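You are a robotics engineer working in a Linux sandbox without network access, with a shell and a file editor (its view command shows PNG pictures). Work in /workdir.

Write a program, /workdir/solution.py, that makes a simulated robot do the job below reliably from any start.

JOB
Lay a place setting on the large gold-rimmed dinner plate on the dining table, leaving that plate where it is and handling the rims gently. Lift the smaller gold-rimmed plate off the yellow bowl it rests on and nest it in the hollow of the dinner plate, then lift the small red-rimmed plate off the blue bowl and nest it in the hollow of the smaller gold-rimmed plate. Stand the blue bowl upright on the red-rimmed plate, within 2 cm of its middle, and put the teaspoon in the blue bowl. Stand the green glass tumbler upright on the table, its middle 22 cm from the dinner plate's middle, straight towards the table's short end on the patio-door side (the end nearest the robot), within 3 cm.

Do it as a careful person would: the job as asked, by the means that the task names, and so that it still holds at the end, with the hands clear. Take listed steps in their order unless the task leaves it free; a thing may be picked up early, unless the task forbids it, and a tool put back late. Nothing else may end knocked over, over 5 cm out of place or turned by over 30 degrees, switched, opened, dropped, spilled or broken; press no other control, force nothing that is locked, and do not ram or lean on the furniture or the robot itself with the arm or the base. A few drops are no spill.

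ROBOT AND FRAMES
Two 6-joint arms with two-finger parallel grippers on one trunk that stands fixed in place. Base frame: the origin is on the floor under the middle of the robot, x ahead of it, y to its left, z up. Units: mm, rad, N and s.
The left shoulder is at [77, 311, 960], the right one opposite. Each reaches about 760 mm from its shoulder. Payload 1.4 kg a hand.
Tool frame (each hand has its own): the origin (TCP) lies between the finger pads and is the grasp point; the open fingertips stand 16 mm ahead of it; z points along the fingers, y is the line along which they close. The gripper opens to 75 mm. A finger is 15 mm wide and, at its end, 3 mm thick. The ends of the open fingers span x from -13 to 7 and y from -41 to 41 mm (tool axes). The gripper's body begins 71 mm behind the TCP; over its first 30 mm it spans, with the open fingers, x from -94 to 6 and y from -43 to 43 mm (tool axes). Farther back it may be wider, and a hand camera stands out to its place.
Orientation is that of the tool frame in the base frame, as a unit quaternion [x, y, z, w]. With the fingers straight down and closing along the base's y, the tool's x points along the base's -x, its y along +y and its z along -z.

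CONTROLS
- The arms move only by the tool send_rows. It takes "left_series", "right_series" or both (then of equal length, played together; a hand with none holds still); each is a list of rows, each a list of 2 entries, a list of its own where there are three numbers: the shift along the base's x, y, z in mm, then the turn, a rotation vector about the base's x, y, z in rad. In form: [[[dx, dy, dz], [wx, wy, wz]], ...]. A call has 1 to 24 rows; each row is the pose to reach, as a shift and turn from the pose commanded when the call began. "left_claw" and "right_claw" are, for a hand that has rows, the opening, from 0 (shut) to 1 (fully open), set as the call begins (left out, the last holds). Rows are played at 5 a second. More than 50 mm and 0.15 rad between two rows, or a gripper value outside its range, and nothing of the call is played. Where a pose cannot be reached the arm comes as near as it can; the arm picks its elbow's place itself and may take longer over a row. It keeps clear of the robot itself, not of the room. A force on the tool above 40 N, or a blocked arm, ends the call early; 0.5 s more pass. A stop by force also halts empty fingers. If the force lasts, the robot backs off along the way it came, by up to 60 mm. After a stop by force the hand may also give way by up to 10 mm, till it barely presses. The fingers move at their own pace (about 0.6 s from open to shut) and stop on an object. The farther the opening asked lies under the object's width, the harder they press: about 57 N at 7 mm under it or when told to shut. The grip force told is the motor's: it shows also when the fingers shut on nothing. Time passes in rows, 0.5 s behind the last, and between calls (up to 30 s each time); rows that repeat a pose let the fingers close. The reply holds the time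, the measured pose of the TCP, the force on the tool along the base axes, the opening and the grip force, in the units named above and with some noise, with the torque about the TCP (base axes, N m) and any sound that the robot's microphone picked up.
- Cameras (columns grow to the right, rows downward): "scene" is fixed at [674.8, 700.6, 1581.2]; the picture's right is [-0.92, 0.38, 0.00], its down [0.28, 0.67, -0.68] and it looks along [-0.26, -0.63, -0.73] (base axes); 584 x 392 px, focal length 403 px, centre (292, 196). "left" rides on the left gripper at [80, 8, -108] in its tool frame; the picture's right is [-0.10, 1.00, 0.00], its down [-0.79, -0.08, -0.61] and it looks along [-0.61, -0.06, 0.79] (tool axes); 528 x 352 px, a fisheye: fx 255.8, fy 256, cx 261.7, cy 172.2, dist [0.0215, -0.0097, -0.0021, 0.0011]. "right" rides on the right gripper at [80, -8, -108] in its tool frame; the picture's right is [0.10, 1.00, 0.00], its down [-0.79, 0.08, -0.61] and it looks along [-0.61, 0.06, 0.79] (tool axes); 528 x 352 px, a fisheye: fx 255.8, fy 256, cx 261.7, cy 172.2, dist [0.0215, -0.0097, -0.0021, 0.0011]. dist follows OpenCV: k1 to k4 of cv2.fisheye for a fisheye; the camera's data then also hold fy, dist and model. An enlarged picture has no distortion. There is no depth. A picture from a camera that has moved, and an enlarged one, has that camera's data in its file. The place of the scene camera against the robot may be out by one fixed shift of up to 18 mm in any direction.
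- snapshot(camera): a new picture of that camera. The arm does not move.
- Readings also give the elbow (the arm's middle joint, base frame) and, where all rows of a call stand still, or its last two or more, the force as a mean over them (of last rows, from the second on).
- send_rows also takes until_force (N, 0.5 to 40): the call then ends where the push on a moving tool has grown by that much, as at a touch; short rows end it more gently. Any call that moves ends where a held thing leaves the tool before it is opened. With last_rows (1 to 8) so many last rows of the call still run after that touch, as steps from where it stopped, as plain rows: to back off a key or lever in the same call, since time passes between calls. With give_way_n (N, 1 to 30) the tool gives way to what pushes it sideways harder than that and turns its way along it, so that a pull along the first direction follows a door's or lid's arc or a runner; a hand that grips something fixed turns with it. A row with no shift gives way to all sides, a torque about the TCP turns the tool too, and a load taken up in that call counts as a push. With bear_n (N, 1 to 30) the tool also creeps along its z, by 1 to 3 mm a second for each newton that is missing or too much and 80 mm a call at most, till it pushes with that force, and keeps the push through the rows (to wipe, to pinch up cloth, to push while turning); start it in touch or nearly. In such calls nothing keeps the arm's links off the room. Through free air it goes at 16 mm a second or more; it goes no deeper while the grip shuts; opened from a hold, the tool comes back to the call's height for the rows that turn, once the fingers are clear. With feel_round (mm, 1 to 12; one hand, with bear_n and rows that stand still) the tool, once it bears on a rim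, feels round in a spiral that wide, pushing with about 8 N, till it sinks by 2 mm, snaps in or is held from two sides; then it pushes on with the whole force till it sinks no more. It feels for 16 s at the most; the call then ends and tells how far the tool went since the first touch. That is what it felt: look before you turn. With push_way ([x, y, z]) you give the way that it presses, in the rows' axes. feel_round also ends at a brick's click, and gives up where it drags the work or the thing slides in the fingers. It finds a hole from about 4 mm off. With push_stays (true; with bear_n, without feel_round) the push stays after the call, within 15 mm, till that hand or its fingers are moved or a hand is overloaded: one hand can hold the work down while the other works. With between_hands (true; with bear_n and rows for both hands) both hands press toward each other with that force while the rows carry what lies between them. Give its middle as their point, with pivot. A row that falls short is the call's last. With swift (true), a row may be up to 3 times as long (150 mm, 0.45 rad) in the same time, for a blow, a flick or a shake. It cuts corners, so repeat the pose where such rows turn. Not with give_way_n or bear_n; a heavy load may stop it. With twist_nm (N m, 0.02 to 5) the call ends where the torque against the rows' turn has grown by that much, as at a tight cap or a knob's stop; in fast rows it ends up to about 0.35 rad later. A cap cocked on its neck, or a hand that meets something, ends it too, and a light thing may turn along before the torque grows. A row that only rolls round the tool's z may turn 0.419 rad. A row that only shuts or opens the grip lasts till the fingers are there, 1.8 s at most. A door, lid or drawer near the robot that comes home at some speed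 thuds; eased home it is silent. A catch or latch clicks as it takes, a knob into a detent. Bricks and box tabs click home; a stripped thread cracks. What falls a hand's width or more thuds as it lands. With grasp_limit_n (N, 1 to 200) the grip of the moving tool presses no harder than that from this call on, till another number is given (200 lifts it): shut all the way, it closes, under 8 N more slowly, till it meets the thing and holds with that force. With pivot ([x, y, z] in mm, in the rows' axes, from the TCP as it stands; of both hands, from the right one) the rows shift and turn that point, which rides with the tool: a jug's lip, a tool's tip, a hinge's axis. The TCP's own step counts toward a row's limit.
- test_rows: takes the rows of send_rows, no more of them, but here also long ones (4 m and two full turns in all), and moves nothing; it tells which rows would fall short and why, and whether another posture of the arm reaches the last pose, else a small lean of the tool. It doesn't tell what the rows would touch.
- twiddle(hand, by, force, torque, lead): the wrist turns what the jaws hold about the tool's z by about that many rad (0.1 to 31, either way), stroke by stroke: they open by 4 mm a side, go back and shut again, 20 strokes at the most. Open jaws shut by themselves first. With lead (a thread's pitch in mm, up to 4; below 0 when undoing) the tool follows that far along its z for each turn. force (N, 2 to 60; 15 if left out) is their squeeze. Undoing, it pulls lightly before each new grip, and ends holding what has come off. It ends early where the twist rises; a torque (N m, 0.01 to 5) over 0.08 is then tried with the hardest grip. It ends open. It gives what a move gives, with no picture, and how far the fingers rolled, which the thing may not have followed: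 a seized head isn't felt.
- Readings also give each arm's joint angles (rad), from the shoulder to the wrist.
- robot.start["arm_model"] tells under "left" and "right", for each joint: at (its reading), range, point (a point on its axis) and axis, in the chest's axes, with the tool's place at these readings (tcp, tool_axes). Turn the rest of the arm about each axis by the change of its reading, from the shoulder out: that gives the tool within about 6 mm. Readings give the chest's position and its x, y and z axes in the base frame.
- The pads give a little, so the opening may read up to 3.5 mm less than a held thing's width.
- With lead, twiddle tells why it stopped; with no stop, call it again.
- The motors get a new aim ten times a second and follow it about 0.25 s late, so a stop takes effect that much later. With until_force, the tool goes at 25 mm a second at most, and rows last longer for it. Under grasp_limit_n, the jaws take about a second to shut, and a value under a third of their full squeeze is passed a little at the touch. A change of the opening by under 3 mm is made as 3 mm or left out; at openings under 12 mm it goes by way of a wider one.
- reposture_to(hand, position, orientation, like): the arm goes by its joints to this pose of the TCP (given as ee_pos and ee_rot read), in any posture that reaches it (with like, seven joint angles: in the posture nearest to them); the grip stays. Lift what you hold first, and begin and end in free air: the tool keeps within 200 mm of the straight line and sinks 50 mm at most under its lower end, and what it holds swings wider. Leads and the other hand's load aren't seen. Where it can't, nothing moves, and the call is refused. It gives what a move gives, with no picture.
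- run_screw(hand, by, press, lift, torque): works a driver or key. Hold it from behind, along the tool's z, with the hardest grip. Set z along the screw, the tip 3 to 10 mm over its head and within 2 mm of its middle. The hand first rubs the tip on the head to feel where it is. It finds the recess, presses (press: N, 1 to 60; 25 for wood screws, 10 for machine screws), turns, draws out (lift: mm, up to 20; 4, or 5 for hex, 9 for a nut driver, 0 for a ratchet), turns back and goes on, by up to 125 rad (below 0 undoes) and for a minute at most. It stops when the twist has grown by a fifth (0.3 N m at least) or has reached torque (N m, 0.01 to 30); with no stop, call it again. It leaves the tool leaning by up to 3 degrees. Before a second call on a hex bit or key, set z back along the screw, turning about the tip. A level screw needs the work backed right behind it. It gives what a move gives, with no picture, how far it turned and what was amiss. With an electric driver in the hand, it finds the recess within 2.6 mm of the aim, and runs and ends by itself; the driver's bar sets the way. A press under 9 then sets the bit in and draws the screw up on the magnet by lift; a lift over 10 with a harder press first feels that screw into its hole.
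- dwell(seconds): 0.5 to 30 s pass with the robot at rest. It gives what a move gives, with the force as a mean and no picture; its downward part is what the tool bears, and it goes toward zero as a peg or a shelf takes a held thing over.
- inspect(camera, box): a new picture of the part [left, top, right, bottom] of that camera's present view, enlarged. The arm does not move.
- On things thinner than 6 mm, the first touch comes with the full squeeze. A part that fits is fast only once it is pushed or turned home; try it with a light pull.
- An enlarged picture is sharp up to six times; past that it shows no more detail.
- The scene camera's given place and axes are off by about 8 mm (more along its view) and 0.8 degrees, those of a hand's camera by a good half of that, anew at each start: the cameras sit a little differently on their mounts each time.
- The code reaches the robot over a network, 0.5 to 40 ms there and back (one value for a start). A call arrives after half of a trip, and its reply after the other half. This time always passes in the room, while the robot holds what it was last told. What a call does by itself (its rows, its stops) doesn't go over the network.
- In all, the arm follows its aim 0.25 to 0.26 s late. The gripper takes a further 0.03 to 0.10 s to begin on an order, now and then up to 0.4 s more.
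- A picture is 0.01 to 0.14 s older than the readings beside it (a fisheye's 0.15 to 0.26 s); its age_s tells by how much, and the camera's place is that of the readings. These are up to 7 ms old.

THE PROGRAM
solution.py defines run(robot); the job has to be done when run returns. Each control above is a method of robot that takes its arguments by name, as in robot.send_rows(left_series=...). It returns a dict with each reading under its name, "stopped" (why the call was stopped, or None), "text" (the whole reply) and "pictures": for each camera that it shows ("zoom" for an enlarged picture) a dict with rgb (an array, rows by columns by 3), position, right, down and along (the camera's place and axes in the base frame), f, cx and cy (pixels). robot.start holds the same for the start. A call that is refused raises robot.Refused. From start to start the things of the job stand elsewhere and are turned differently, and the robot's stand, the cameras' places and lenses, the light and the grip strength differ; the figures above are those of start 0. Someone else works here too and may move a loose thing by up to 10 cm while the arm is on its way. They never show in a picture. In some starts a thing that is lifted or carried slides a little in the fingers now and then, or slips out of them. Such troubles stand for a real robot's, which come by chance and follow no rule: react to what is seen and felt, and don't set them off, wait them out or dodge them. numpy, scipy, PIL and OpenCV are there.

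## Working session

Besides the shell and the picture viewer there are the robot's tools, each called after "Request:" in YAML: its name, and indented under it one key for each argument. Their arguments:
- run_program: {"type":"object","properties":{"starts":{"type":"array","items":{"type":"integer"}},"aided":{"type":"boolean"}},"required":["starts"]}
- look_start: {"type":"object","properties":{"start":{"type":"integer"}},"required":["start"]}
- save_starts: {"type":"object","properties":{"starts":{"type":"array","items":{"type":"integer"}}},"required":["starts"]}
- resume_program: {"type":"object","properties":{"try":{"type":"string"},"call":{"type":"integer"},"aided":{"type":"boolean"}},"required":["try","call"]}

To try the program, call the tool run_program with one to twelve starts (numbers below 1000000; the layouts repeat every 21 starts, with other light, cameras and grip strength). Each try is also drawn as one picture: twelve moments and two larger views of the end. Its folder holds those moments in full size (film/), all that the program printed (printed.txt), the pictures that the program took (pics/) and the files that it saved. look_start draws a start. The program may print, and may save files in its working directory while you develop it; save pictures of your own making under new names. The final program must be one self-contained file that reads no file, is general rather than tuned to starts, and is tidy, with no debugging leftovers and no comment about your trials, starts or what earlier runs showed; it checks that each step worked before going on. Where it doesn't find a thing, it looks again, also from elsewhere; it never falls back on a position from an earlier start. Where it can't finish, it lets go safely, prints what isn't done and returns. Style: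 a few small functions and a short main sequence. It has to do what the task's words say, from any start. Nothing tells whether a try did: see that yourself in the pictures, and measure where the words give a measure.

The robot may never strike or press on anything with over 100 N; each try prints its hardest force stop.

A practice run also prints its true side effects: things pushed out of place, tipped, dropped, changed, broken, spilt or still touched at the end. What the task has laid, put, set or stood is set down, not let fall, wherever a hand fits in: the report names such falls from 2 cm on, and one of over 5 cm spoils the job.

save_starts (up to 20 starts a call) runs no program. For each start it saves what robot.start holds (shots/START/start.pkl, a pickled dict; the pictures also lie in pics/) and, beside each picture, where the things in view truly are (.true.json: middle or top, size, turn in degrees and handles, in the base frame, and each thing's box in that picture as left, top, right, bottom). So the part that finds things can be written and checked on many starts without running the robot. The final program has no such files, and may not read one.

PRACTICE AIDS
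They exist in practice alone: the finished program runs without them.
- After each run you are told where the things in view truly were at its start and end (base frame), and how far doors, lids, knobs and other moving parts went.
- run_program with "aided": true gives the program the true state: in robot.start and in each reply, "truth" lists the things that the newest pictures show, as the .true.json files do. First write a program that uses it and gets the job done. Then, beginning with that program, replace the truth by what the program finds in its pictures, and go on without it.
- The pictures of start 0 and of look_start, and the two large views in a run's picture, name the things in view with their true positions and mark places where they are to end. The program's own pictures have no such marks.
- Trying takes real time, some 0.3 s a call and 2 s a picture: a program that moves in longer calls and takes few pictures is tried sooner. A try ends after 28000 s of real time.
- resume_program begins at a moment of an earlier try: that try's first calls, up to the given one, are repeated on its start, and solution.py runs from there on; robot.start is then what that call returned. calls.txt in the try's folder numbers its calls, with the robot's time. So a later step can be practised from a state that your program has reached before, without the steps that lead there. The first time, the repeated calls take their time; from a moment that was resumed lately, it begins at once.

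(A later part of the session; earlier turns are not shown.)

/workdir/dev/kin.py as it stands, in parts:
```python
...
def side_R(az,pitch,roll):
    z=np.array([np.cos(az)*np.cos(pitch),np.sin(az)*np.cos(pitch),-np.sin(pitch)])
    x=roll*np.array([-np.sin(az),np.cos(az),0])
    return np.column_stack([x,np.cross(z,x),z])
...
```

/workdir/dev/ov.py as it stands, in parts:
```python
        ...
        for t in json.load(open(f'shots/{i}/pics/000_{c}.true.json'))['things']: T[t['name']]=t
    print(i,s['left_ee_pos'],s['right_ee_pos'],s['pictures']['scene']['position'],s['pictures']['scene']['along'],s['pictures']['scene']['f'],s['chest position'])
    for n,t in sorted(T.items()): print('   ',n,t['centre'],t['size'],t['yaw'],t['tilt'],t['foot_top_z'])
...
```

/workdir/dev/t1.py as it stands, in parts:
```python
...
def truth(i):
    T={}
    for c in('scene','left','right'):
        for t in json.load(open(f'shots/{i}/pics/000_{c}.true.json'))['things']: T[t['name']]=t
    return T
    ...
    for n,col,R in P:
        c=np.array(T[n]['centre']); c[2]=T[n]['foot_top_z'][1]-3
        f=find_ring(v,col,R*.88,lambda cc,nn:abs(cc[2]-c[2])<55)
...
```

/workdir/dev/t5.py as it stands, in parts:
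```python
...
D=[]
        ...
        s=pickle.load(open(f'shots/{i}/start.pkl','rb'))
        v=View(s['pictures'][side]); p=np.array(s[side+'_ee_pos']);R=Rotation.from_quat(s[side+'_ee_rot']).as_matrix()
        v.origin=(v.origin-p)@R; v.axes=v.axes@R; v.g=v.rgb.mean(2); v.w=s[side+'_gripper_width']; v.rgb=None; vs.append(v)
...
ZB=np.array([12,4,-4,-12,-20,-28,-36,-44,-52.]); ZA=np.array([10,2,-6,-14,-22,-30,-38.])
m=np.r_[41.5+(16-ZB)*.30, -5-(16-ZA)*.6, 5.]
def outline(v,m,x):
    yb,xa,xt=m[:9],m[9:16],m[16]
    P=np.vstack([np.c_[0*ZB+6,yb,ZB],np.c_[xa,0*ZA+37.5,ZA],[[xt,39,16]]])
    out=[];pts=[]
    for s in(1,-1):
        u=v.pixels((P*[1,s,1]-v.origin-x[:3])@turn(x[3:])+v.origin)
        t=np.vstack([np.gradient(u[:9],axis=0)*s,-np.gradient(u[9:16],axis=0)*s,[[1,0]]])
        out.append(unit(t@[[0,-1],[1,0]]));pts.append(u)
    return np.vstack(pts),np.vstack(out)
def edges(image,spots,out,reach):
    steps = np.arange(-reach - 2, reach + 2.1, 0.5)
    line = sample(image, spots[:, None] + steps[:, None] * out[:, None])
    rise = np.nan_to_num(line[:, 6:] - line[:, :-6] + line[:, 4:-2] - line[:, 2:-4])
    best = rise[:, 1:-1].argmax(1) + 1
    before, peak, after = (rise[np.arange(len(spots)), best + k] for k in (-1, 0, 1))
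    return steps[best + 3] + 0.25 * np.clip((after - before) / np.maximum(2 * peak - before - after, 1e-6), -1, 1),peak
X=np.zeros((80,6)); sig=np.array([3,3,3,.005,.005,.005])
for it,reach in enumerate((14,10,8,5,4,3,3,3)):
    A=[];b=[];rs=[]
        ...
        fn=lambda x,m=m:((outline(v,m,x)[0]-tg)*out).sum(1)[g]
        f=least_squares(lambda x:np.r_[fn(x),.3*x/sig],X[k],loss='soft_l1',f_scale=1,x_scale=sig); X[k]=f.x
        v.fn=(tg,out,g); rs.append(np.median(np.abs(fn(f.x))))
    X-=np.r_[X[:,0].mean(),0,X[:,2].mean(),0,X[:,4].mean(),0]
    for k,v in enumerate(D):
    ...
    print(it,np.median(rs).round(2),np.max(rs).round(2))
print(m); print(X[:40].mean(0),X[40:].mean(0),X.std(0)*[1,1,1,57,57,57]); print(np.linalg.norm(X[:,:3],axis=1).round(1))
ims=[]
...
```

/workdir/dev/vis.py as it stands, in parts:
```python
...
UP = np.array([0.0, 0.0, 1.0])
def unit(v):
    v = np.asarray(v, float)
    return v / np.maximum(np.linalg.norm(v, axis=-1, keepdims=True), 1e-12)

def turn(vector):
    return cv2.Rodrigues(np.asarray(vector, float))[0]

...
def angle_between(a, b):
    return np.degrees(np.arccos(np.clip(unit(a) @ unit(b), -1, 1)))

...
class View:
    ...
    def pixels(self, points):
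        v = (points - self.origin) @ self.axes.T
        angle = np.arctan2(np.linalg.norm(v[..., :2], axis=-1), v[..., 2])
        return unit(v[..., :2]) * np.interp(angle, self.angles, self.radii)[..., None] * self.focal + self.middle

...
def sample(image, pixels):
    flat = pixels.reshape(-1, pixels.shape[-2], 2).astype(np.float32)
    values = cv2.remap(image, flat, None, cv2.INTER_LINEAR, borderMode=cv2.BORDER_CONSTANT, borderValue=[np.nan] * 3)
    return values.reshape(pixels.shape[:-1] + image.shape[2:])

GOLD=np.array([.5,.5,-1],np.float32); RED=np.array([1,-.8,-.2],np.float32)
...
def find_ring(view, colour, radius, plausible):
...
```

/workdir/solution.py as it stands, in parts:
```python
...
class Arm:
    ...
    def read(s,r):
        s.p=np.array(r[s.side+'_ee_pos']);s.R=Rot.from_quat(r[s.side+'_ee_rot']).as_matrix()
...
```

View /workdir/dev/a.png

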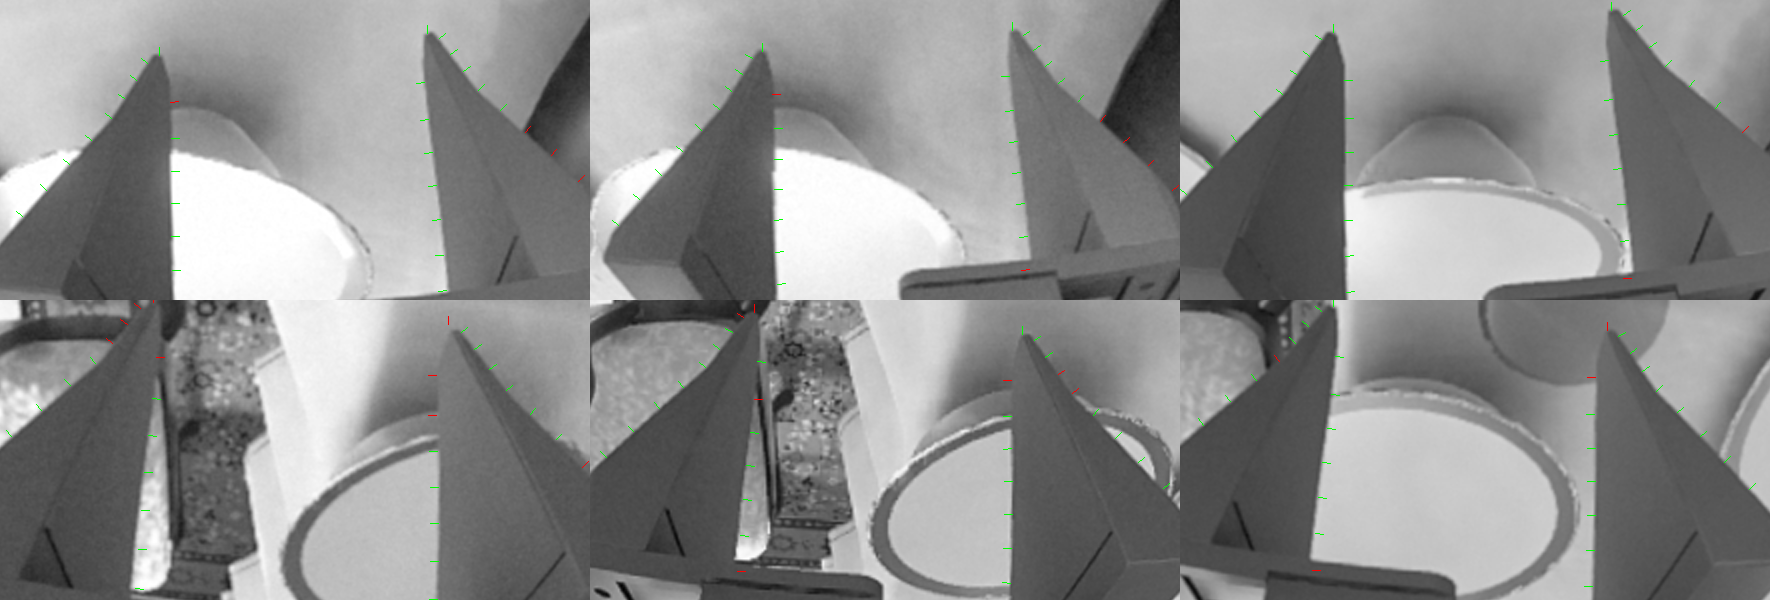

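```bash
cd /workdir; python3 - <<'E'
s=open('dev/t5.py').read()
s=s[:s.index('ims=[]')]
s=s.replace("u=v.pixels((P*[1,s,1]-v.origin-x[:3])@turn(x[3:])+v.origin)","u=v.pixels((P*[1,s,1]-v.origin-x[:3]@v.axes)@turn(x[3:6]@v.axes)+v.origin); u=(u-v.middle)*(1+x[6])+v.middle")
s=s.replace("X=np.zeros((80,6)); sig=np.array([3,3,3,.005,.005,.005])","""for side,vs in((1,D[:40]),(-1,D[40:])):
    ax=Rotation.from_matrix(np.mean([v.axes for v in vs],0)).as_matrix()
    for v in vs: v.origin=np.array([79.76,7.85*side,-107.5]); v.axes=ax
X=np.zeros((80,7)); sig=np.array([3,3,10,.006,.006,.006,float(sys.argv[1])])
for k,v in enumerate(D):
    best=-1
    for dz in range(-30,31,3):
        sp,out=outline(v,m,np.array([0,0,dz,0,0,0,0.])); sh=np.mgrid[-20:21,-20:21].reshape(2,-1).T[:,None]
        sc=np.clip(sample(v.g,sp+sh+2*out)-sample(v.g,sp+sh-2*out),-20,40).mean(1)
        if sc.max()>best: best=sc.max(); X[k,:3]=*(-sh[sc.argmax(),0]*.5),dz
""").replace("(14,10,8,5,4,3,3,3)","(4,4,3,3,2,2,2,2)").replace("m=np.r_[41.5+(16-ZB)*.30, -5-(16-ZA)*.6, 5.]","m=np.array([41.41,42.78,44.18,45.79,49.01,52.36,55.73,59.07,62.16,-7.29,-14.65,-20.18,-25.32,-30.54,-36.09,-41.87,5.49])")
s=s.replace("X-=np.r_[X[:,0].mean(),0,X[:,2].mean(),0,X[:,4].mean(),0]","X[:,1]-=X[:,1].mean(); X[:,3]-=X[:,3].mean()").replace("loss='soft_l1',f_scale=1","loss='cauchy',f_scale=.5").replace(".3*x/sig",".15*x/sig")
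s=s[:s.index('print(m);')]+"k=[1,1,1,57,57,57,100];print(m); print(X[:40].mean(0)*k,X[40:].mean(0)*k,X.std(0)*k); print(X[:,2].round(0))\n"
open('dev/t5.py','w').write(s)
E
python3 dev/t5.py 0.0001 | tail -5;  python3 dev/t5.py 0.05 | tail -5
```

```text
[ 41.43  42.81  44.18  45.77  48.98  52.32  55.68  59.03  62.28  -7.59 -14.93 -20.44 -25.63 -30.92 -36.27 -42.09   5.58]
[ 1.41  0.41 -6.46  0.11 -0.11  0.22  0.  ] [-1.9  -0.41  0.44 -0.11  0.81 -0.17  0.  ] [3.77 2.92 9.41 0.42 0.66 0.43 0.  ]
[ -1. -17.  -1.   8. -12. -27.   3.   5.  -2. -28.  -5.   1.  -0.   2. -18.   0. -21.  -3.   4. -19.  -1. -24. -27.  -3. -27.  -1.   7.  -1.  -4.   7.  -0.  -5.  -3.  -2. -12.   2. -27. -14.   1.
   7.   5.  -7.  -3.  -3.  -2.  14.  -1.   8.   1.  -1.   5.   3.   3.  -5.   1.  -5.   1.  -7.  -0.  -3.   1.  -1.  -0.  -4.  11.  -5.   7.   1.  12.  -2.  -2.  -3.  -6.  -9.   6.   8.   2.   6.
  -2.  -7.]
[ 41.44  42.91  44.37  46.03  49.29  52.69  56.09  59.49  62.7   -7.69 -14.98 -20.4  -25.53 -30.79 -36.17 -42.     5.56]
[ 1.13  0.17 -9.56  0.05 -0.07  0.2   2.45] [-2.1  -0.17 -8.55 -0.05  0.84 -0.21  6.11] [3.73 2.83 8.1  0.41 0.66 0.41 4.93]
[ -4. -18. -10.   1. -26. -25.  -6.   0.  -6. -19. -21. -10.  -7.  -1. -22.  -5. -21.  -5.  -9.  -7.  -5. -21. -19.  -8.  -2.  -7.   6.  -7. -13.   4.  -2. -19.  -9. -10.  -8.  -3. -22. -15.  -3.
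   2. -17. -21.  -2. -19. -12.   2.  -3. -15. -11. -13.  -6.  -3.  -2. -17.  -2.  -7.  -7. -17.  -7. -19.   6. -13. -18.  -6.   7. -15.  -9.  -7. -11. -15. -18.  -6.  11. -16.  -3.  -4.  -7.  -3.
   2. -19.]
```

```bash
cd /workdir; cat > dev/arm.py <<'E'

def rotation_vector(matrix):
    return Rotation.from_matrix(matrix).as_rotvec()

def attitude(heading, pitch, roll=0.0):
    """Tool axes for fingers that point along heading, pitch degrees below level; at roll 0 they close sideways."""
    h, p, r = np.radians([heading, pitch, roll])
    return turn(h * UP) @ turn([0, np.pi / 2 + p, 0]) @ turn(r * UP)

class Chain:
    JOINTS = [0, 1, 3, 4, 5, 6]
    def __init__(self, start, side):
        model = {k: np.array(v, float) for k, v in start["arm_model"][side].items()}
        self.zero, self.limits = model["at"][self.JOINTS], model["range"][self.JOINTS].T
        self.points = model["point"][self.JOINTS] + start["chest position"]
        self.axes = unit(model["axis"][self.JOINTS])
        self.tcp = model["tcp"] + start["chest position"]
        self.tool = Rotation.from_matrix(model["tool_axes"].T).as_matrix()

    def forward(self, joints):
        rot, shift, points, axes = np.eye(3), np.zeros(3), [], []
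        for point, axis, angle in zip(self.points, self.axes, joints - self.zero):
            points.append(rot @ point + shift)
            axes.append(rot @ axis)
            rot = rot @ turn(axis * angle)
            shift = points[-1] - rot @ point
        return rot @ self.tcp + shift, rot @ self.tool, np.array(points), np.array(axes)

    def inverse(self, pos, rot, joints):
        for _ in range(30):
            at, facing, points, axes = self.forward(joints)
            error = np.r_[(pos - at) / 200, rotation_vector(rot @ facing.T)]
            if np.linalg.norm(error) < 0.002:
                return joints
            jacobian = np.vstack([np.cross(axes, at - points).T / 200, axes.T])
            step = jacobian.T @ np.linalg.solve(jacobian @ jacobian.T + 0.001 * np.eye(6), error)
            joints = np.clip(joints + step / max(1, 2 * np.abs(step).max()), *self.limits)
        return None

    def slack(self, joints):
        return np.degrees(np.abs(self.limits - joints).min())

class Hand:
    def __init__(self, robot, side):
        self.robot, self.side = robot, side
        self.chain = Chain(robot.start, side)
        self.read(robot.start)
    def read(self, reply):
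        get = lambda name: np.array(reply[f"{self.side}_{name}"], float)
        self.pos, self.rot = get("ee_pos"), Rotation.from_quat(get("ee_rot")).as_matrix()
        self.joints, self.width, self.force = get("joint angles")[Chain.JOINTS], get("gripper_width"), get("wrist_force")
    def send(self, rows, claw=None, **options):
        if claw is not None: options[f"{self.side}_claw"]=claw
        for first in range(0, len(rows), 24):
            options[f"{self.side}_series"] = [[list(map(float, s)), list(map(float, t))] for s, t in rows[first:first+24]]
            reply = self.robot.send_rows(**options)
            self.read(reply)
        return reply
    def swing(self,pos,rot):
        q=self.chain.inverse(np.array(pos,float),rot,np.array([0,.3,2.0,0,1.57,0]))
        if q is None: print('unreach',pos); return
        for part in (.5,1):
            q0=self.joints; p0,R0=self.chain.forward(q0)[:2]
            d=(q-q0)*part
            n=int(np.abs(d).sum()/.13)+3
            P=[self.chain.forward(q0+d*k/n)[:2] for k in range(1,n+1)]
            self.send([(p-p0,rotation_vector(R@R0.T)) for p,R in P][:24])
E
cat > dev/logwrap.py <<'E'


_run = run
def run(robot):
    import pickle
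    log = [('start', {}, robot.start)]
    class Proxy:
        start, Refused = robot.start, robot.Refused
        def __getattr__(self, name):
            def call(**kw):
                r = getattr(robot, name)(**kw); log.append((name, kw, r)); return r
            return call
    try:
        _run(Proxy())
    finally:
        pickle.dump(log, open('log.pkl', 'wb'))
E
cat dev/vis.py dev/arm.py > solution.py; cat >> solution.py <<'E'
def run(robot):
    H=[(Hand(robot,'left'),1),(Hand(robot,'right'),-1)]
    for h,s in H: h.send([([0,0,30*k],[0,0,0]) for k in (1,2,3)]); h.swing([300,400*s,1000],attitude(20*s,90))
    for h,s in H:
        for p,a,pi,ro in [((330,230,1000),-20,90,0),((350,100,980),-15,80,0),((300,150,940),-45,90,0),((450,100,980),-30,65,0),((420,300,1000),-40,40,-90),((470,150,1000),-60,35,-90),((400,200,1000),0,70,0),((430,150,1000),15,35,90)]:
            h.swing(np.array(p)*[1,s,1],attitude(a*s,pi,ro*s)); robot.snapshot(camera=h.side)
        h.swing([300,400*s,1000],attitude(20*s,90))
    robot.snapshot(camera='scene')
E
cat dev/logwrap.py >> solution.py; cat dev/vis.py dev/arm.py > dev/va.py; python3 -c "
import sys;sys.path.insert(0,'dev')
from va import *
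import kin
print(attitude(0,90).round(2)); print(attitude(0,30,-90).round(2)); print(kin.side_R(0,.52,-1).round(2))"
```

```text
[[-1.  0.  0.]
 [ 0.  1.  0.]
 [-0.  0. -1.]]
[[-0.   -0.5   0.87]
 [-1.    0.    0.  ]
 [-0.   -0.87 -0.5 ]]
[[ 0.   -0.5   0.87]
 [-1.    0.    0.  ]
 [-0.   -0.87 -0.5 ]]
```

Request:
run_program:
  starts: [4,1,5,7,12,14]

```text
start 4: the program ran to its end; ended at 107 s after 59 calls; force stops 0; side effects: none; picture: runs/005_start4/film.png
truly, at the start (base frame, mm): gold rimmed dessert plate middle [530.0, 220.0, 859.0], turned -180.0 degrees; gold rimmed dinner plate middle [523.0, -80.0, 781.0], turned 180.0 degrees; holiday side plate middle [530.0, -309.0, 834.0], turned -180.0 degrees; blue cereal bowl middle [530.0, -310.0, 802.0], turned -180.0 degrees; green juice tumbler middle [306.0, -137.0, 813.0], turned -107.0 degrees; teaspoon middle [303.0, 49.0, 773.0], turned -68.0 degrees; yellow latte bowl middle [530.0, 220.0, 810.0], turned -180.0 degrees; pewter centerpiece dish middle [520.0, 650.0, 810.0], turned -180.0 degrees; red ceramic tree middle [830.0, 250.0, 880.0], turned -180.0 degrees
truly, at the end (base frame, mm): gold rimmed dessert plate middle [530.0, 220.0, 859.0], turned -180.0 degrees; gold rimmed dinner plate middle [523.0, -80.0, 781.0], turned 180.0 degrees; holiday side plate middle [530.0, -309.0, 834.0], turned -180.0 degrees; blue cereal bowl middle [530.0, -310.0, 802.0], turned -180.0 degrees; green juice tumbler middle [306.0, -137.0, 813.0], turned -107.0 degrees; teaspoon middle [303.0, 49.0, 773.0], turned -68.0 degrees; yellow latte bowl middle [530.0, 220.0, 810.0], turned -180.0 degrees; pewter centerpiece dish middle [520.0, 650.0, 810.0], turned -180.0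 degrees

start 1: the program ran to its end; ended at 109 s after 59 calls; force stops 0; side effects: none; picture: runs/005_start1/film.png
truly, at the start (base frame, mm): gold rimmed dessert plate middle [530.0, 320.0, 859.0], turned -180.0 degrees; gold rimmed dinner plate middle [562.0, 48.0, 781.0], turned 180.0 degrees; holiday side plate middle [530.0, -209.0, 834.0], turned -180.0 degrees; blue cereal bowl middle [530.0, -210.0, 802.0], turned -180.0 degrees; green juice tumbler middle [285.0, -74.0, 813.0], turned 137.0 degrees; teaspoon middle [372.0, 268.0, 773.0], turned 51.0 degrees; pewter centerpiece dish middle [520.0, 750.0, 810.0], turned -180.0 degrees; yellow latte bowl middle [530.0, 320.0, 810.0], turned -180.0 degrees
truly, at the end (base frame, mm): gold rimmed dessert plate middle [530.0, 320.0, 859.0], turned -180.0 degrees; gold rimmed dinner plate middle [562.0, 48.0, 781.0], turned 180.0 degrees; holiday side plate middle [530.0, -209.0, 834.0], turned -180.0 degrees; blue cereal bowl middle [530.0, -210.0, 802.0], turned -180.0 degrees; green juice tumbler middle [285.0, -74.0, 813.0], turned 137.0 degrees; teaspoon middle [372.0, 268.0, 773.0], turned 51.0 degrees; yellow latte bowl middle [530.0, 320.0, 810.0], turned -180.0 degrees

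start 5: the program ran to its end; ended at 108 s after 59 calls; force stops 0; side effects: none; picture: runs/005_start5/film.png
truly, at the start (base frame, mm): gold rimmed dessert plate middle [530.0, 320.0, 859.0], turned -180.0 degrees; gold rimmed dinner plate middle [495.0, 97.0, 781.0], turned 180.0 degrees; holiday side plate middle [530.0, -209.0, 834.0], turned -180.0 degrees; blue cereal bowl middle [530.0, -210.0, 802.0], turned -180.0 degrees; green juice tumbler middle [308.0, 48.0, 813.0], turned -21.0 degrees; teaspoon middle [368.0, 315.0, 773.0], turned 99.0 degrees; pewter centerpiece dish middle [520.0, 750.0, 810.0], turned -180.0 degrees; yellow latte bowl middle [530.0, 320.0, 810.0], turned -180.0 degrees
truly, at the end (base frame, mm): gold rimmed dessert plate middle [530.0, 320.0, 859.0], turned -180.0 degrees; gold rimmed dinner plate middle [495.0, 97.0, 781.0], turned 180.0 degrees; holiday side plate middle [530.0, -209.0, 834.0], turned -180.0 degrees; blue cereal bowl middle [530.0, -210.0, 802.0], turned -180.0 degrees; green juice tumbler middle [308.0, 48.0, 813.0], turned -21.0 degrees; teaspoon middle [368.0, 315.0, 773.0], turned 99.0 degrees; yellow latte bowl middle [530.0, 320.0, 810.0], turned -180.0 degrees

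start 7: the program ran to its end; ended at 106 s after 59 calls; force stops 0; side effects: none; picture: runs/005_start7/film.png
truly, at the start (base frame, mm): gold rimmed dessert plate middle [580.0, 270.0, 859.0], turned -180.0 degrees; gold rimmed dinner plate middle [613.0, -15.0, 781.0], turned 180.0 degrees; holiday side plate middle [580.0, -259.0, 834.0], turned -180.0 degrees; blue cereal bowl middle [580.0, -260.0, 802.0], turned -180.0 degrees; green juice tumbler middle [435.0, -218.0, 813.0], turned -80.0 degrees; teaspoon middle [390.0, 257.0, 773.0], turned -155.0 degrees; yellow latte bowl middle [580.0, 270.0, 810.0], turned -180.0 degrees; pewter centerpiece dish middle [570.0, 700.0, 810.0], turned -180.0 degrees
truly, at the end (base frame, mm): gold rimmed dessert plate middle [580.0, 270.0, 859.0], turned -180.0 degrees; gold rimmed dinner plate middle [613.0, -15.0, 781.0], turned 180.0 degrees; holiday side plate middle [580.0, -259.0, 834.0], turned -180.0 degrees; blue cereal bowl middle [580.0, -260.0, 802.0], turned -180.0 degrees; green juice tumbler middle [435.0, -218.0, 813.0], turned -80.0 degrees; teaspoon middle [390.0, 257.0, 773.0], turned -155.0 degrees; yellow latte bowl middle [580.0, 270.0, 810.0], turned -180.0 degrees; pewter centerpiece dish middle [570.0, 700.0, 810.0], turned -180.0 degrees

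start 12: the program ran to its end; ended at 108 s after 59 calls; force stops 0; side effects: none; picture: runs/005_start12/film.png
truly, at the start (base frame, mm): gold rimmed dessert plate middle [530.0, 220.0, 859.0], turned -180.0 degrees; gold rimmed dinner plate middle [457.0, -8.0, 781.0], turned 180.0 degrees; holiday side plate middle [530.0, -309.0, 834.0], turned -180.0 degrees; blue cereal bowl middle [530.0, -310.0, 802.0], turned -180.0 degrees; green juice tumbler middle [391.0, -269.0, 813.0], turned -59.0 degrees; teaspoon middle [335.0, 237.0, 773.0], turned 174.0 degrees; yellow latte bowl middle [530.0, 220.0, 810.0], turned -180.0 degrees; pewter centerpiece dish middle [520.0, 650.0, 810.0], turned -180.0 degrees; red ceramic tree middle [830.0, 250.0, 880.0], turned -180.0 degrees
truly, at the end (base frame, mm): gold rimmed dessert plate middle [530.0, 220.0, 859.0], turned -180.0 degrees; gold rimmed dinner plate middle [457.0, -8.0, 781.0], turned 180.0 degrees; holiday side plate middle [530.0, -309.0, 834.0], turned -180.0 degrees; blue cereal bowl middle [530.0, -310.0, 802.0], turned -180.0 degrees; green juice tumbler middle [391.0, -269.0, 813.0], turned -59.0 degrees; teaspoon middle [335.0, 237.0, 773.0], turned 174.0 degrees; yellow latte bowl middle [530.0, 220.0, 810.0], turned -180.0 degrees; pewter centerpiece dish middle [520.0, 650.0, 810.0], turned -180.0 degrees

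start 14: the program ran to its end; ended at 108 s after 59 calls; force stops 0; side effects: none; picture: runs/005_start14/film.png
truly, at the start (base frame, mm): gold rimmed dessert plate middle [479.0, 271.0, 859.0], turned 180.0 degrees; gold rimmed dinner plate middle [551.0, 23.0, 781.0], turned 180.0 degrees; holiday side plate middle [480.0, -259.0, 834.0], turned -180.0 degrees; blue cereal bowl middle [480.0, -260.0, 802.0], turned -180.0 degrees; green juice tumbler middle [233.0, -41.0, 813.0], turned -136.0 degrees; teaspoon middle [288.0, 180.0, 773.0], turned -177.0 degrees; pewter centerpiece dish middle [470.0, 700.0, 810.0], turned -180.0 degrees; yellow latte bowl middle [480.0, 270.0, 810.0], turned -180.0 degrees
truly, at the end (base frame, mm): gold rimmed dessert plate middle [479.0, 271.0, 859.0], turned 180.0 degrees; gold rimmed dinner plate middle [551.0, 23.0, 781.0], turned 180.0 degrees; holiday side plate middle [480.0, -259.0, 834.0], turned -180.0 degrees; blue cereal bowl middle [480.0, -260.0, 802.0], turned -180.0 degrees; green juice tumbler middle [233.0, -41.0, 813.0], turned -136.0 degrees; teaspoon middle [288.0, 180.0, 773.0], turned -177.0 degrees; yellow latte bowl middle [480.0, 270.0, 810.0], turned -180.0 degrees; pewter centerpiece dish middle [470.0, 700.0, 810.0], turned -180.0 degrees
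```

```bash
cd /workdir; cat > dev/t6.py <<'E'
import sys; sys.path.insert(0,'dev')
from va import *
import pickle,glob
np.set_printoptions(precision=2,suppress=True,linewidth=200)
src=open('dev/t5.py').read()
D=[];ALL=[]
for side,sg in(('left',1),('right',-1)):
    for i in (4,1,5,7,12,14):
        log=pickle.load(open(f'runs/005_start{i}/log.pkl','rb')); vs=[]
        for n,kw,r in log:
            if 'left_ee_pos' in r: p=np.array(r[side+'_ee_pos']);R=Rotation.from_quat(r[side+'_ee_rot']).as_matrix()
            if n=='snapshot' and side in r['pictures']:
                v=View(r['pictures'][side]); v.origin=(v.origin-p)@R; v.axes=v.axes@R; v.g=v.rgb.mean(2); vs.append(v)
        if i==4: print(np.array([v.origin for v in vs]).T)
        ALL.append(vs); import copy; v=copy.copy(vs[0]); v.g=np.mean([w.g for w in vs],0); D.append(v)
exec(src[src.index('ZB='):].replace(':40]',':6]').replace('[40:','[6:').replace('(80,7)','(12,7)'))
print(X*k)
ims=[np.clip(v.g*1.3,0,255).astype(np.uint8)[120:,80:450] for v in D]
cv2.imwrite('dev/a.png',np.vstack([np.hstack(ims[j:j+4]) for j in(0,4,8)]))
E
python3 dev/t6.py 0.0001
```

```text
[[  76.65   76.66   76.77   76.42   75.78   75.91   76.13   77.31]
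 [   8.11    7.99    7.69    8.45    7.98    7.46    7.78    7.55]
 [-103.45 -103.41 -103.67 -103.75 -103.85 -103.76 -103.73 -103.25]]
[[  79.92   80.14   80.52   79.99   79.68   79.97   80.2    80.32]
 [  -8.22   -8.34   -7.95   -7.77   -8.54   -8.48   -8.51   -7.27]
 [-107.09 -107.49 -107.43 -107.53 -107.76 -108.1  -107.37 -107.64]]
0 0.14 0.25
1 0.12 0.26
2 0.13 0.23
3 0.12 0.24
4 0.11 0.25
5 0.11 0.25
6 0.11 0.25
7 0.12 0.26
[ 41.07  42.5   43.92  45.49  48.71  52.08  55.44  58.77  61.89  -7.52 -14.73 -20.43 -25.63 -31.08 -36.49 -42.23   5.27]
[-0.02 -0.74 -2.77 -0.01 -0.48  0.08  0.  ] [-0.89  0.74  2.54  0.01  0.7  -0.17  0.  ] [2.48 2.42 7.31 0.31 0.65 0.33 0.  ]
[-12.  -1. -10.   5.  -0.   3.  -3.  -8.  14.   8.   3.   1.]
[[ -0.15  -3.07 -12.3   -0.03  -0.44  -0.08   0.  ]
 [ -0.63  -1.67  -1.38  -0.28  -0.16   0.18   0.  ]
 [ -4.94  -1.64 -10.19   0.27  -0.43  -0.05   0.  ]
 [  0.99   1.66   4.76   0.18  -0.25  -0.19  -0.  ]
 [  2.92  -0.77  -0.48   0.19  -0.92   0.44  -0.  ]
 [  1.65   1.06   3.    -0.37  -0.71   0.17   0.  ]
 [  0.19   0.36  -2.94  -0.54   0.51  -0.43   0.  ]
 [ -2.33   3.65  -8.14  -0.     1.1    0.56   0.  ]
 [ -5.34   1.8   14.33   0.28   1.03  -0.02   0.  ]
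 [  0.92  -5.04   7.99  -0.38   0.25  -0.64   0.  ]
 [ -0.76   2.85   2.75   0.25   0.59  -0.32   0.  ]
 [  2.     0.79   1.26   0.44   0.7   -0.15  -0.  ]]
```

View /workdir/dev/a.png

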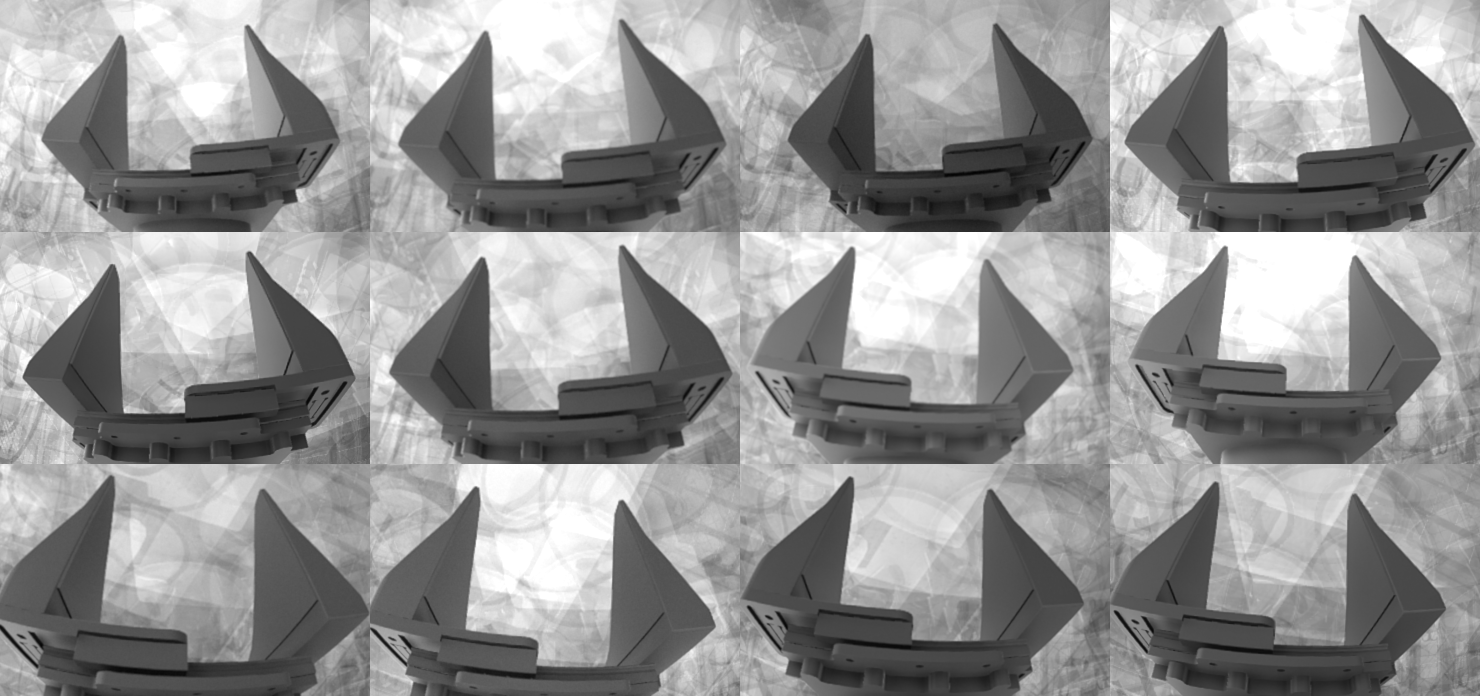

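```bash
cd /workdir; cat > dev/p1_geom.py <<'E'
# ---------------------------------------------------------------- geometry

def unit(v):
    v = np.asarray(v, float)
    return v / np.maximum(np.linalg.norm(v, axis=-1, keepdims=True), 1e-12)


def turn(vector):
    return cv2.Rodrigues(np.asarray(vector, float))[0]


def turn_vector(matrix):
    return cv2.Rodrigues(np.ascontiguousarray(matrix))[0].ravel()


def turn_between(a, b):
    axis = np.cross(a, b)
    return turn(unit(axis) * np.arctan2(np.linalg.norm(axis), np.dot(a, b)))


def tilt_of(axis):
    return np.degrees(np.arccos(np.clip(axis[2], -1, 1)))


def apart(a, b):
    """Distance as seen from above."""
    return np.hypot(a[0] - b[0], a[1] - b[1])


def circle(radius, height, count):
    a = np.linspace(0, 2 * np.pi, count, endpoint=False)
    return np.column_stack([radius * np.cos(a), radius * np.sin(a), np.full(count, height)])


def attitude(heading, pitch, roll=0):
    """Tool axes with the fingers along heading, pitch below level; at roll 0 they close sideways (degrees)."""
    heading, pitch, roll = np.radians([heading, pitch, roll])
    return turn(heading * UP) @ turn([0, np.pi / 2 + pitch, 0]) @ turn(roll * UP)


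class Pose:
    """A place and a set of axes; a @ b chains two poses, a(points) carries points."""

    def __init__(self, pos=(0, 0, 0), rot=np.eye(3)):
        self.pos, self.rot = np.array(pos, float), np.array(rot, float)

    def __matmul__(self, other):
        return Pose(self(other.pos), self.rot @ other.rot)

    def __call__(self, points):
        return np.asarray(points) @ self.rot.T + self.pos

    @property
    def axis(self):
        return self.rot[:, 2]

    def inverse(self):
        return Pose(-self.pos @ self.rot, self.rot.T)

    def moved(self, shift=(0, 0, 0), vector=(0, 0, 0)):
        return Pose(self.pos + shift, turn(vector) @ self.rot)

    def step_to(self, other):
        return other.pos - self.pos, turn_vector(other.rot @ self.rot.T)


E
cat > dev/t7.py <<'E'
import sys; sys.path.insert(0,'dev')
from va import *
import pickle,glob,copy
np.set_printoptions(precision=1,suppress=True,linewidth=200)
src=open('dev/t5.py').read(); exec(src[src.index('def edges'):src.index('for side,vs in')])
D=[];ALL=[]
for side,sg in(('left',1),('right',-1)):
    for i in (4,1,5,7,12,14):
        log=pickle.load(open(f'runs/005_start{i}/log.pkl','rb')); vs=[]
        for n,kw,r in log:
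            if 'left_ee_pos' in r: p=np.array(r[side+'_ee_pos']);R=Rotation.from_quat(r[side+'_ee_rot']).as_matrix();q=r[side+'_joint angles']
            if n=='snapshot' and side in r['pictures']:
                v=View(r['pictures'][side]); v.origin=(v.origin-p)@R; v.axes=v.axes@R; v.g=v.rgb.mean(2); v.p,v.R,v.q,v.i,v.side=p,R,q,i,side; vs.append(v)
        ALL.append(vs); v=copy.copy(vs[0]); v.g=np.mean([w.g for w in vs],0); v.origin=np.array([79.76,7.85*sg,-107.5]); v.axes=Rotation.from_matrix(np.mean([w.axes for w in vs],0)).as_matrix(); D.append(v)
m0=np.array([[6,40.7,14],[6,44.8,-9],[6,46.2,-14],[6,62,-52],[-42,37.5,-38],[-15.5,37.5,1],[5.3,38.6,16],[5.3,39.4,16]]).ravel(); m=m0.copy()
def outline(v,m,x):
    S=m.reshape(4,2,3); out=[];pts=[]
    for s in(1,-1):
        P=np.linspace(S[:,0],S[:,1],8,axis=1)*[1,s,1]
        u=v.pixels((P-v.origin-x[:3]@v.axes)@turn(x[3:6]@v.axes)+v.origin)
        out.append(unit(s*np.gradient(u,axis=1)@[[0,-1],[1,0]]).reshape(-1,2));pts.append(u.reshape(-1,2))
    return np.vstack(pts),np.vstack(out)
X=np.zeros((12,6)); sig=np.array([3,3,10,.002,.002,.006])
for k,v in enumerate(D):
    best=-1
    for dz in range(-30,31,3):
        sp,out=outline(v,m,np.array([0,0,dz,0,0,0.])); sh=np.mgrid[-20:21,-20:21].reshape(2,-1).T[:,None]
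        sc=np.clip(sample(v.g,sp+sh+2*out)-sample(v.g,sp+sh-2*out),-20,40).mean(1)
        if sc.max()>best: best=sc.max(); X[k,:3]=*(-sh[sc.argmax(),0]*.5),dz
for reach in (4,3,2,2):
    T=[]
    for k,v in enumerate(D):
        sp,out=outline(v,m,X[k]); off,pk=edges(v.g,sp,out,reach); T.append((sp+off[:,None]*out,out))
    def res(z):
        m=z[:24];X=z[24:].reshape(12,6)
        return np.concatenate([((outline(v,m,X[k])[0]-T[k][0])*T[k][1]).sum(1) for k,v in enumerate(D)]+[(.3*X/sig).ravel(),(m-m0)*np.r_[[.5]*18,1,5,5,1,5,5]])
    f=least_squares(res,np.r_[m,X.ravel()],loss='soft_l1',x_scale=np.r_[np.ones(24),np.tile(sig,12)],max_nfev=6); m=f.x[:24];X=f.x[24:].reshape(12,6)
print(np.median(np.abs(f.fun[:12*64])),m.reshape(4,6),(X*[1,1,1,57,57,57]).T)
def truth(i):
    T={}
    import json
    for c in('scene','left','right'):
        for t in json.load(open(f'shots/{i}/pics/000_{c}.true.json'))['things']: T[t['name']]=t
    return T
P=[('gold rimmed dinner plate',GOLD,130,5.5),('gold rimmed dessert plate',GOLD,100,4.2),('holiday side plate',RED,85,3.8)]
OUT=[]
for k,vs in enumerate(ALL):
    T=truth(vs[0].i); print(vs[0].side,vs[0].i)
    for j,v in enumerate(vs):
        v.origin=v.p+v.R@(D[k].origin+X[k,:3]@D[k].axes); v.axes=D[k].axes@turn(X[k,3:]@D[k].axes).T@v.R.T
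        A=[];B=[];N=[]
        for n,col,R,dz in P:
            c=np.array(T[n]['centre']); c[2]=T[n]['foot_top_z'][1]-dz; d=np.linalg.norm(c-v.origin)
            f=find_ring(v,col,R*.87,lambda cc,nn:np.linalg.norm(cc-c)<.2*d) if d<520 else None
            if f and f[2]>.5: A.append(f[0]);B.append(c);N.append(f[1]*f[2]**3)
        if len(A)>1:
            A=np.array(A);B=np.array(B);n=unit(np.sum(N,0))
            Q=Rotation.align_vectors(np.vstack([B-B.mean(0),600*UP]),np.vstack([A-A.mean(0),600*n]))[0]
            dp=Q.apply(v.p-A.mean(0))+B.mean(0)-v.p
            OUT.append((v.side,v.i,v.q,dp,Q.as_rotvec()))
            if k%2==0: print('  ',j,'dpos',dp,'drot',Q.as_rotvec(degrees=True),'res',(Q.apply(A-A.mean(0))-B+B.mean(0))[0],'dn %.1f'%angle_between(N[0],N[1]))
pickle.dump(OUT,open('dev/t7.pkl','wb'))
E
python3 dev/t7.py
```

```text
0.09640757626402946 [[  6.2  40.2  13.9   6.6  44.1  -9.1]
 [  6.7  45.3 -14.2   8.7  59.1 -53. ]
 [-48.1  39.4 -35.6 -16.7  37.6   1.9]
 [  5.1  38.6  16.    5.5  39.4  16. ]] [[ -1.   -1.3  -5.7  -0.    1.   -0.1   1.5  -0.1  -3.6   1.6   0.5   3.2]
 [ -2.8  -1.3  -1.5   1.3  -0.9   1.1   0.8   3.6   1.   -4.7   2.4   0.3]
 [-11.3  -0.8  -9.7   5.7   0.3   3.6  -2.4  -7.6  15.1   8.6   3.6   2.3]
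 [  0.1  -0.2   0.2   0.1   0.2  -0.3  -0.3  -0.1   0.   -0.2   0.1   0.3]
 [ -0.1   0.   -0.1   0.1  -0.2  -0.1   0.1   0.3   0.3  -0.1   0.1   0.2]
 [ -0.    0.2  -0.1  -0.2   0.4   0.1  -0.4   0.6  -0.1  -0.6  -0.3  -0.1]]
left 4
   1 dpos [ 0.4 -1.4  1.1] drot [ 0.2 -2.  -3.4] res [ 0.   0.2 -0.2] dn 0.3
   2 dpos [ 1.7 -2.4  1.2] drot [-0.4 -1.9 -3.2] res [-0.  -0.6 -0.4] dn 0.5
   3 dpos [-2.2 -4.   2.5] drot [ 1.1 -2.3 -3.3] res [ 0.   0.2 -0.2] dn 0.3
   5 dpos [-3.8  0.5 -0.1] drot [ 2.2 -3.7 -1.5] res [-0.  -0.1 -0.7] dn 0.3
   6 dpos [-0.  -0.7  1.6] drot [ 0.7 -1.5 -3.1] res [ 0.   0.2 -0.4] dn 0.1
left 1
left 5
   0 dpos [0.9 6.  0.1] drot [1.3 0.4 4.1] res [ 0.   0.3 -0.3] dn 0.2
   1 dpos [ 0.6  4.6 -0.4] drot [0.8 0.3 3.3] res [ 0.1  0.4 -0.5] dn 0.2
   2 dpos [2.3 2.1 1.4] drot [ 1.4 -0.1  4.3] res [0.  0.1 0. ] dn 0.1
   3 dpos [-3.7  2.3 -1.1] drot [0.2 1.5 3.5] res [0.3 0.3 0.1] dn 0.2
   5 dpos [ 2.9  3.5 -3.5] drot [-0.2  3.9  3.2] res [ 0.1  0.6 -1.1] dn 0.3
   6 dpos [ 0.8  2.9 -1.7] drot [-0.4  0.9  3.8] res [ 0.1  0.4 -0.6] dn 0.2
left 7
left 12
   0 dpos [ 7.8  4.3 -5.7] drot [-3.6 -1.2  0.5] res [-0.3 -1.  -4.9] dn 1.7
   1 dpos [-1.3  3.7 -1.4] drot [-3.4  0.3  1.1] res [ 0.8  2.6 -3.3] dn 0.8
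   2 dpos [-4.5 -4.2 -0.8] drot [-3.   0.3  3.1] res [-0.1 -0.2 -0. ] dn 0.2
   3 dpos [-6.1 -2.3  1.7] drot [-3.3  0.5  0.8] res [-0.  -0.1 -0.4] dn 0.3
   6 dpos [-1.7 -2.3  1. ] drot [-4.  -0.2  1.5] res [ 0.   0.  -0.6] dn 0.2
   7 dpos [-1.3 -0.1 -4.7] drot [-3.6  1.   0.5] res [0.1 0.2 1.1] dn 1.5
left 14
right 4
   0 dpos [1.1 0.8 0.2] drot [ 0.1 -1.2  1.1] res [ 0.  -0.3  0.3] dn 0.5
   1 dpos [0.6 0.4 1.1] drot [ 0.  -1.1  1.4] res [ 0.  -0.2  0.7] dn 0.2
   2 dpos [1.4 3.7 1.4] drot [-0.3 -1.   1.1] res [ 0.  -0.1  0.7] dn 0.4
   5 dpos [-1.2 -2.1  1.3] drot [-0.5 -1.9  0.5] res [-0.   0.   0.7] dn 0.7
   6 dpos [-0.3  0.6  1.3] drot [ 0.2 -0.8  0.8] res [ 0.  -0.1  0.9] dn 0.5
right 1
right 5
   1 dpos [ 1.3 -8.7 -1.8] drot [-1.9  3.   2.2] res [ 0.  -0.3  0.3] dn 0.4
   2 dpos [ 3.1 -4.4 -0.2] drot [-1.2  2.7  2. ] res [ 0.  -0.3  1.5] dn 0.7
   3 dpos [-1.2 -4.6 -5.3] drot [-2.2  2.7  2.4] res [ 0.  -0.2  1.3] dn 0.7
   6 dpos [-0.2 -4.4 -5. ] drot [-0.8  3.3  2. ] res [ 0.  -0.1  1.1] dn 0.7
right 7
right 12
   0 dpos [ 1.6 -3.1 -0. ] drot [-0.5  0.7  3.1] res [ 0.1 -0.3  0.5] dn 0.4
   1 dpos [ 1.9 -4.4  0.2] drot [-1.7  0.5  3.6] res [ 0.  -0.1  1.1] dn 0.3
   6 dpos [ 0.7 -1.7 -1. ] drot [-1.6  0.9  3.2] res [-0.   0.1  0.8] dn 0.7
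right 14
```

```bash
cd /workdir; cat > dev/t8.py <<'E'
import sys; sys.path.insert(0,'dev')
from va import *
import pickle
np.set_printoptions(precision=1,suppress=True,linewidth=200)
O=pickle.load(open('dev/t7.pkl','rb'))
for side in('left','right'):
  for i in (4,1,5,7,12,14):
    ch=Chain(pickle.load(open(f'shots/{i}/start.pkl','rb')),side); A=[];b=[]
    for s,j,q,dp,w in O:
        if (s,j)==(side,i):
            p,R,P,ax=ch.forward(np.array(q)[ch.JOINTS]); A.append(np.vstack([np.cross(ax,p-P).T/300,ax.T])); b.append(np.r_[dp/300,w])
    A=np.array(A);b=np.array(b)
    reg=np.diag([.5,.5,.5,.1,.1,.1])
    x=np.linalg.lstsq(np.vstack([*A,reg*.2]),np.r_[b.ravel(),np.zeros(6)],rcond=None)[0]; r=A@x-b
    y=np.linalg.lstsq(np.vstack([*A[:,3:],reg]),np.r_[b[:,3:].ravel(),np.zeros(6)],rcond=None)[0]; r2=A@y-b
    print(side[0],i,len(b),np.degrees(x),'pos %.1f->%.1f rot %.1f->%.1f'%(np.sqrt((b[:,:3]**2).mean())*300,r[:,:3].std()*300,np.sqrt((b[:,3:]**2).mean())*57,r[:,3:].std()*57),np.degrees(y),'%.1f'%(r2[:,3:].std()*57),b[:,:3].mean(0)*300)
E
python3 dev/t8.py
```

```text
l 4 5 [ 0.8 -1.3  1.4 -1.7  0.8 -2.7] pos 2.0->1.5 rot 2.3->0.3 [ 0.3 -0.1 -0.1 -1.5  0.7 -3.2] 0.2 [-0.8 -1.6  1.3]
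l 1 4 [ 0.3 -2.2  2.5 -2.6  0.9  3.4] pos 3.2->2.0 rot 2.2->0.4 [ 0.2 -0.1 -0.1 -2.1  0.9  3.2] 0.4 [-1.5 -1.7  3.3]
l 5 6 [-0.4  0.7 -0.7  1.1  1.1  3.4] pos 2.7->1.6 rot 2.4->0.3 [0.  0.  0.  1.  1.1 3.8] 0.3 [ 0.6  3.6 -0.8]
l 7 4 [ 1.  -5.3  6.  -6.8  0.3  1.9] pos 8.2->3.7 rot 3.4->0.3 [ 0.1 -0.2 -0.2 -5.6  0.1  1.1] 0.2 [-4.5 -7.5  8.5]
l 12 6 [-1.2 -1.4  1.9 -1.9 -3.   0.9] pos 3.7->3.7 rot 2.2->0.6 [-1.  -0.1 -0.1 -1.3 -3.   1.1] 0.6 [-1.2 -0.1 -1.6]
l 14 5 [-1.3  2.6 -2.2  3.1  0.2  1.6] pos 7.0->3.8 rot 2.6->0.7 [-0.4  0.1  0.1  3.4  0.5  2.4] 0.7 [ 2.2  7.8 -6.1]
r 4 5 [ 0.2 -0.7  0.5 -0.9  0.2 -0.9] pos 1.4->1.2 rot 0.9->0.2 [ 0.1 -0.  -0.  -0.9  0.3 -1. ] 0.2 [0.3 0.7 1. ]
r 1 4 [-0.3 -0.2  0.3 -0.3 -1.1 -2.7] pos 2.0->1.6 rot 1.5->0.3 [-0.4 -0.  -0.  -0.2 -1.  -2.8] 0.2 [-0.5 -0.5 -0. ]
r 5 4 [-0.8  2.6 -2.8  3.4 -0.7 -2.9] pos 4.1->1.6 rot 2.3->0.2 [ 0.1  0.1  0.1  3.  -0.5 -2.1] 0.2 [ 0.8 -5.5 -3.1]
r 7 3 [-0.9  3.  -3.   3.9 -1.2  1.9] pos 4.6->2.8 rot 3.0->0.3 [-0.2  0.1  0.1  3.6 -1.1  2.5] 0.2 [ 1.1 -2.7 -5.4]
r 12 3 [ 0.   1.  -1.2  1.1  0.3 -3.4] pos 2.1->0.8 rot 2.1->0.2 [ 0.2  0.   0.   0.9  0.4 -3.3] 0.2 [ 1.4 -3.1 -0.3]
r 14 6 [ 0.6  0.  -0.2  0.3  2.5  2.4] pos 2.2->1.6 rot 1.8->0.3 [0.2 0.  0.  0.1 2.3 2. ] 0.3 [ 0.  -0.9  0.6]
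```

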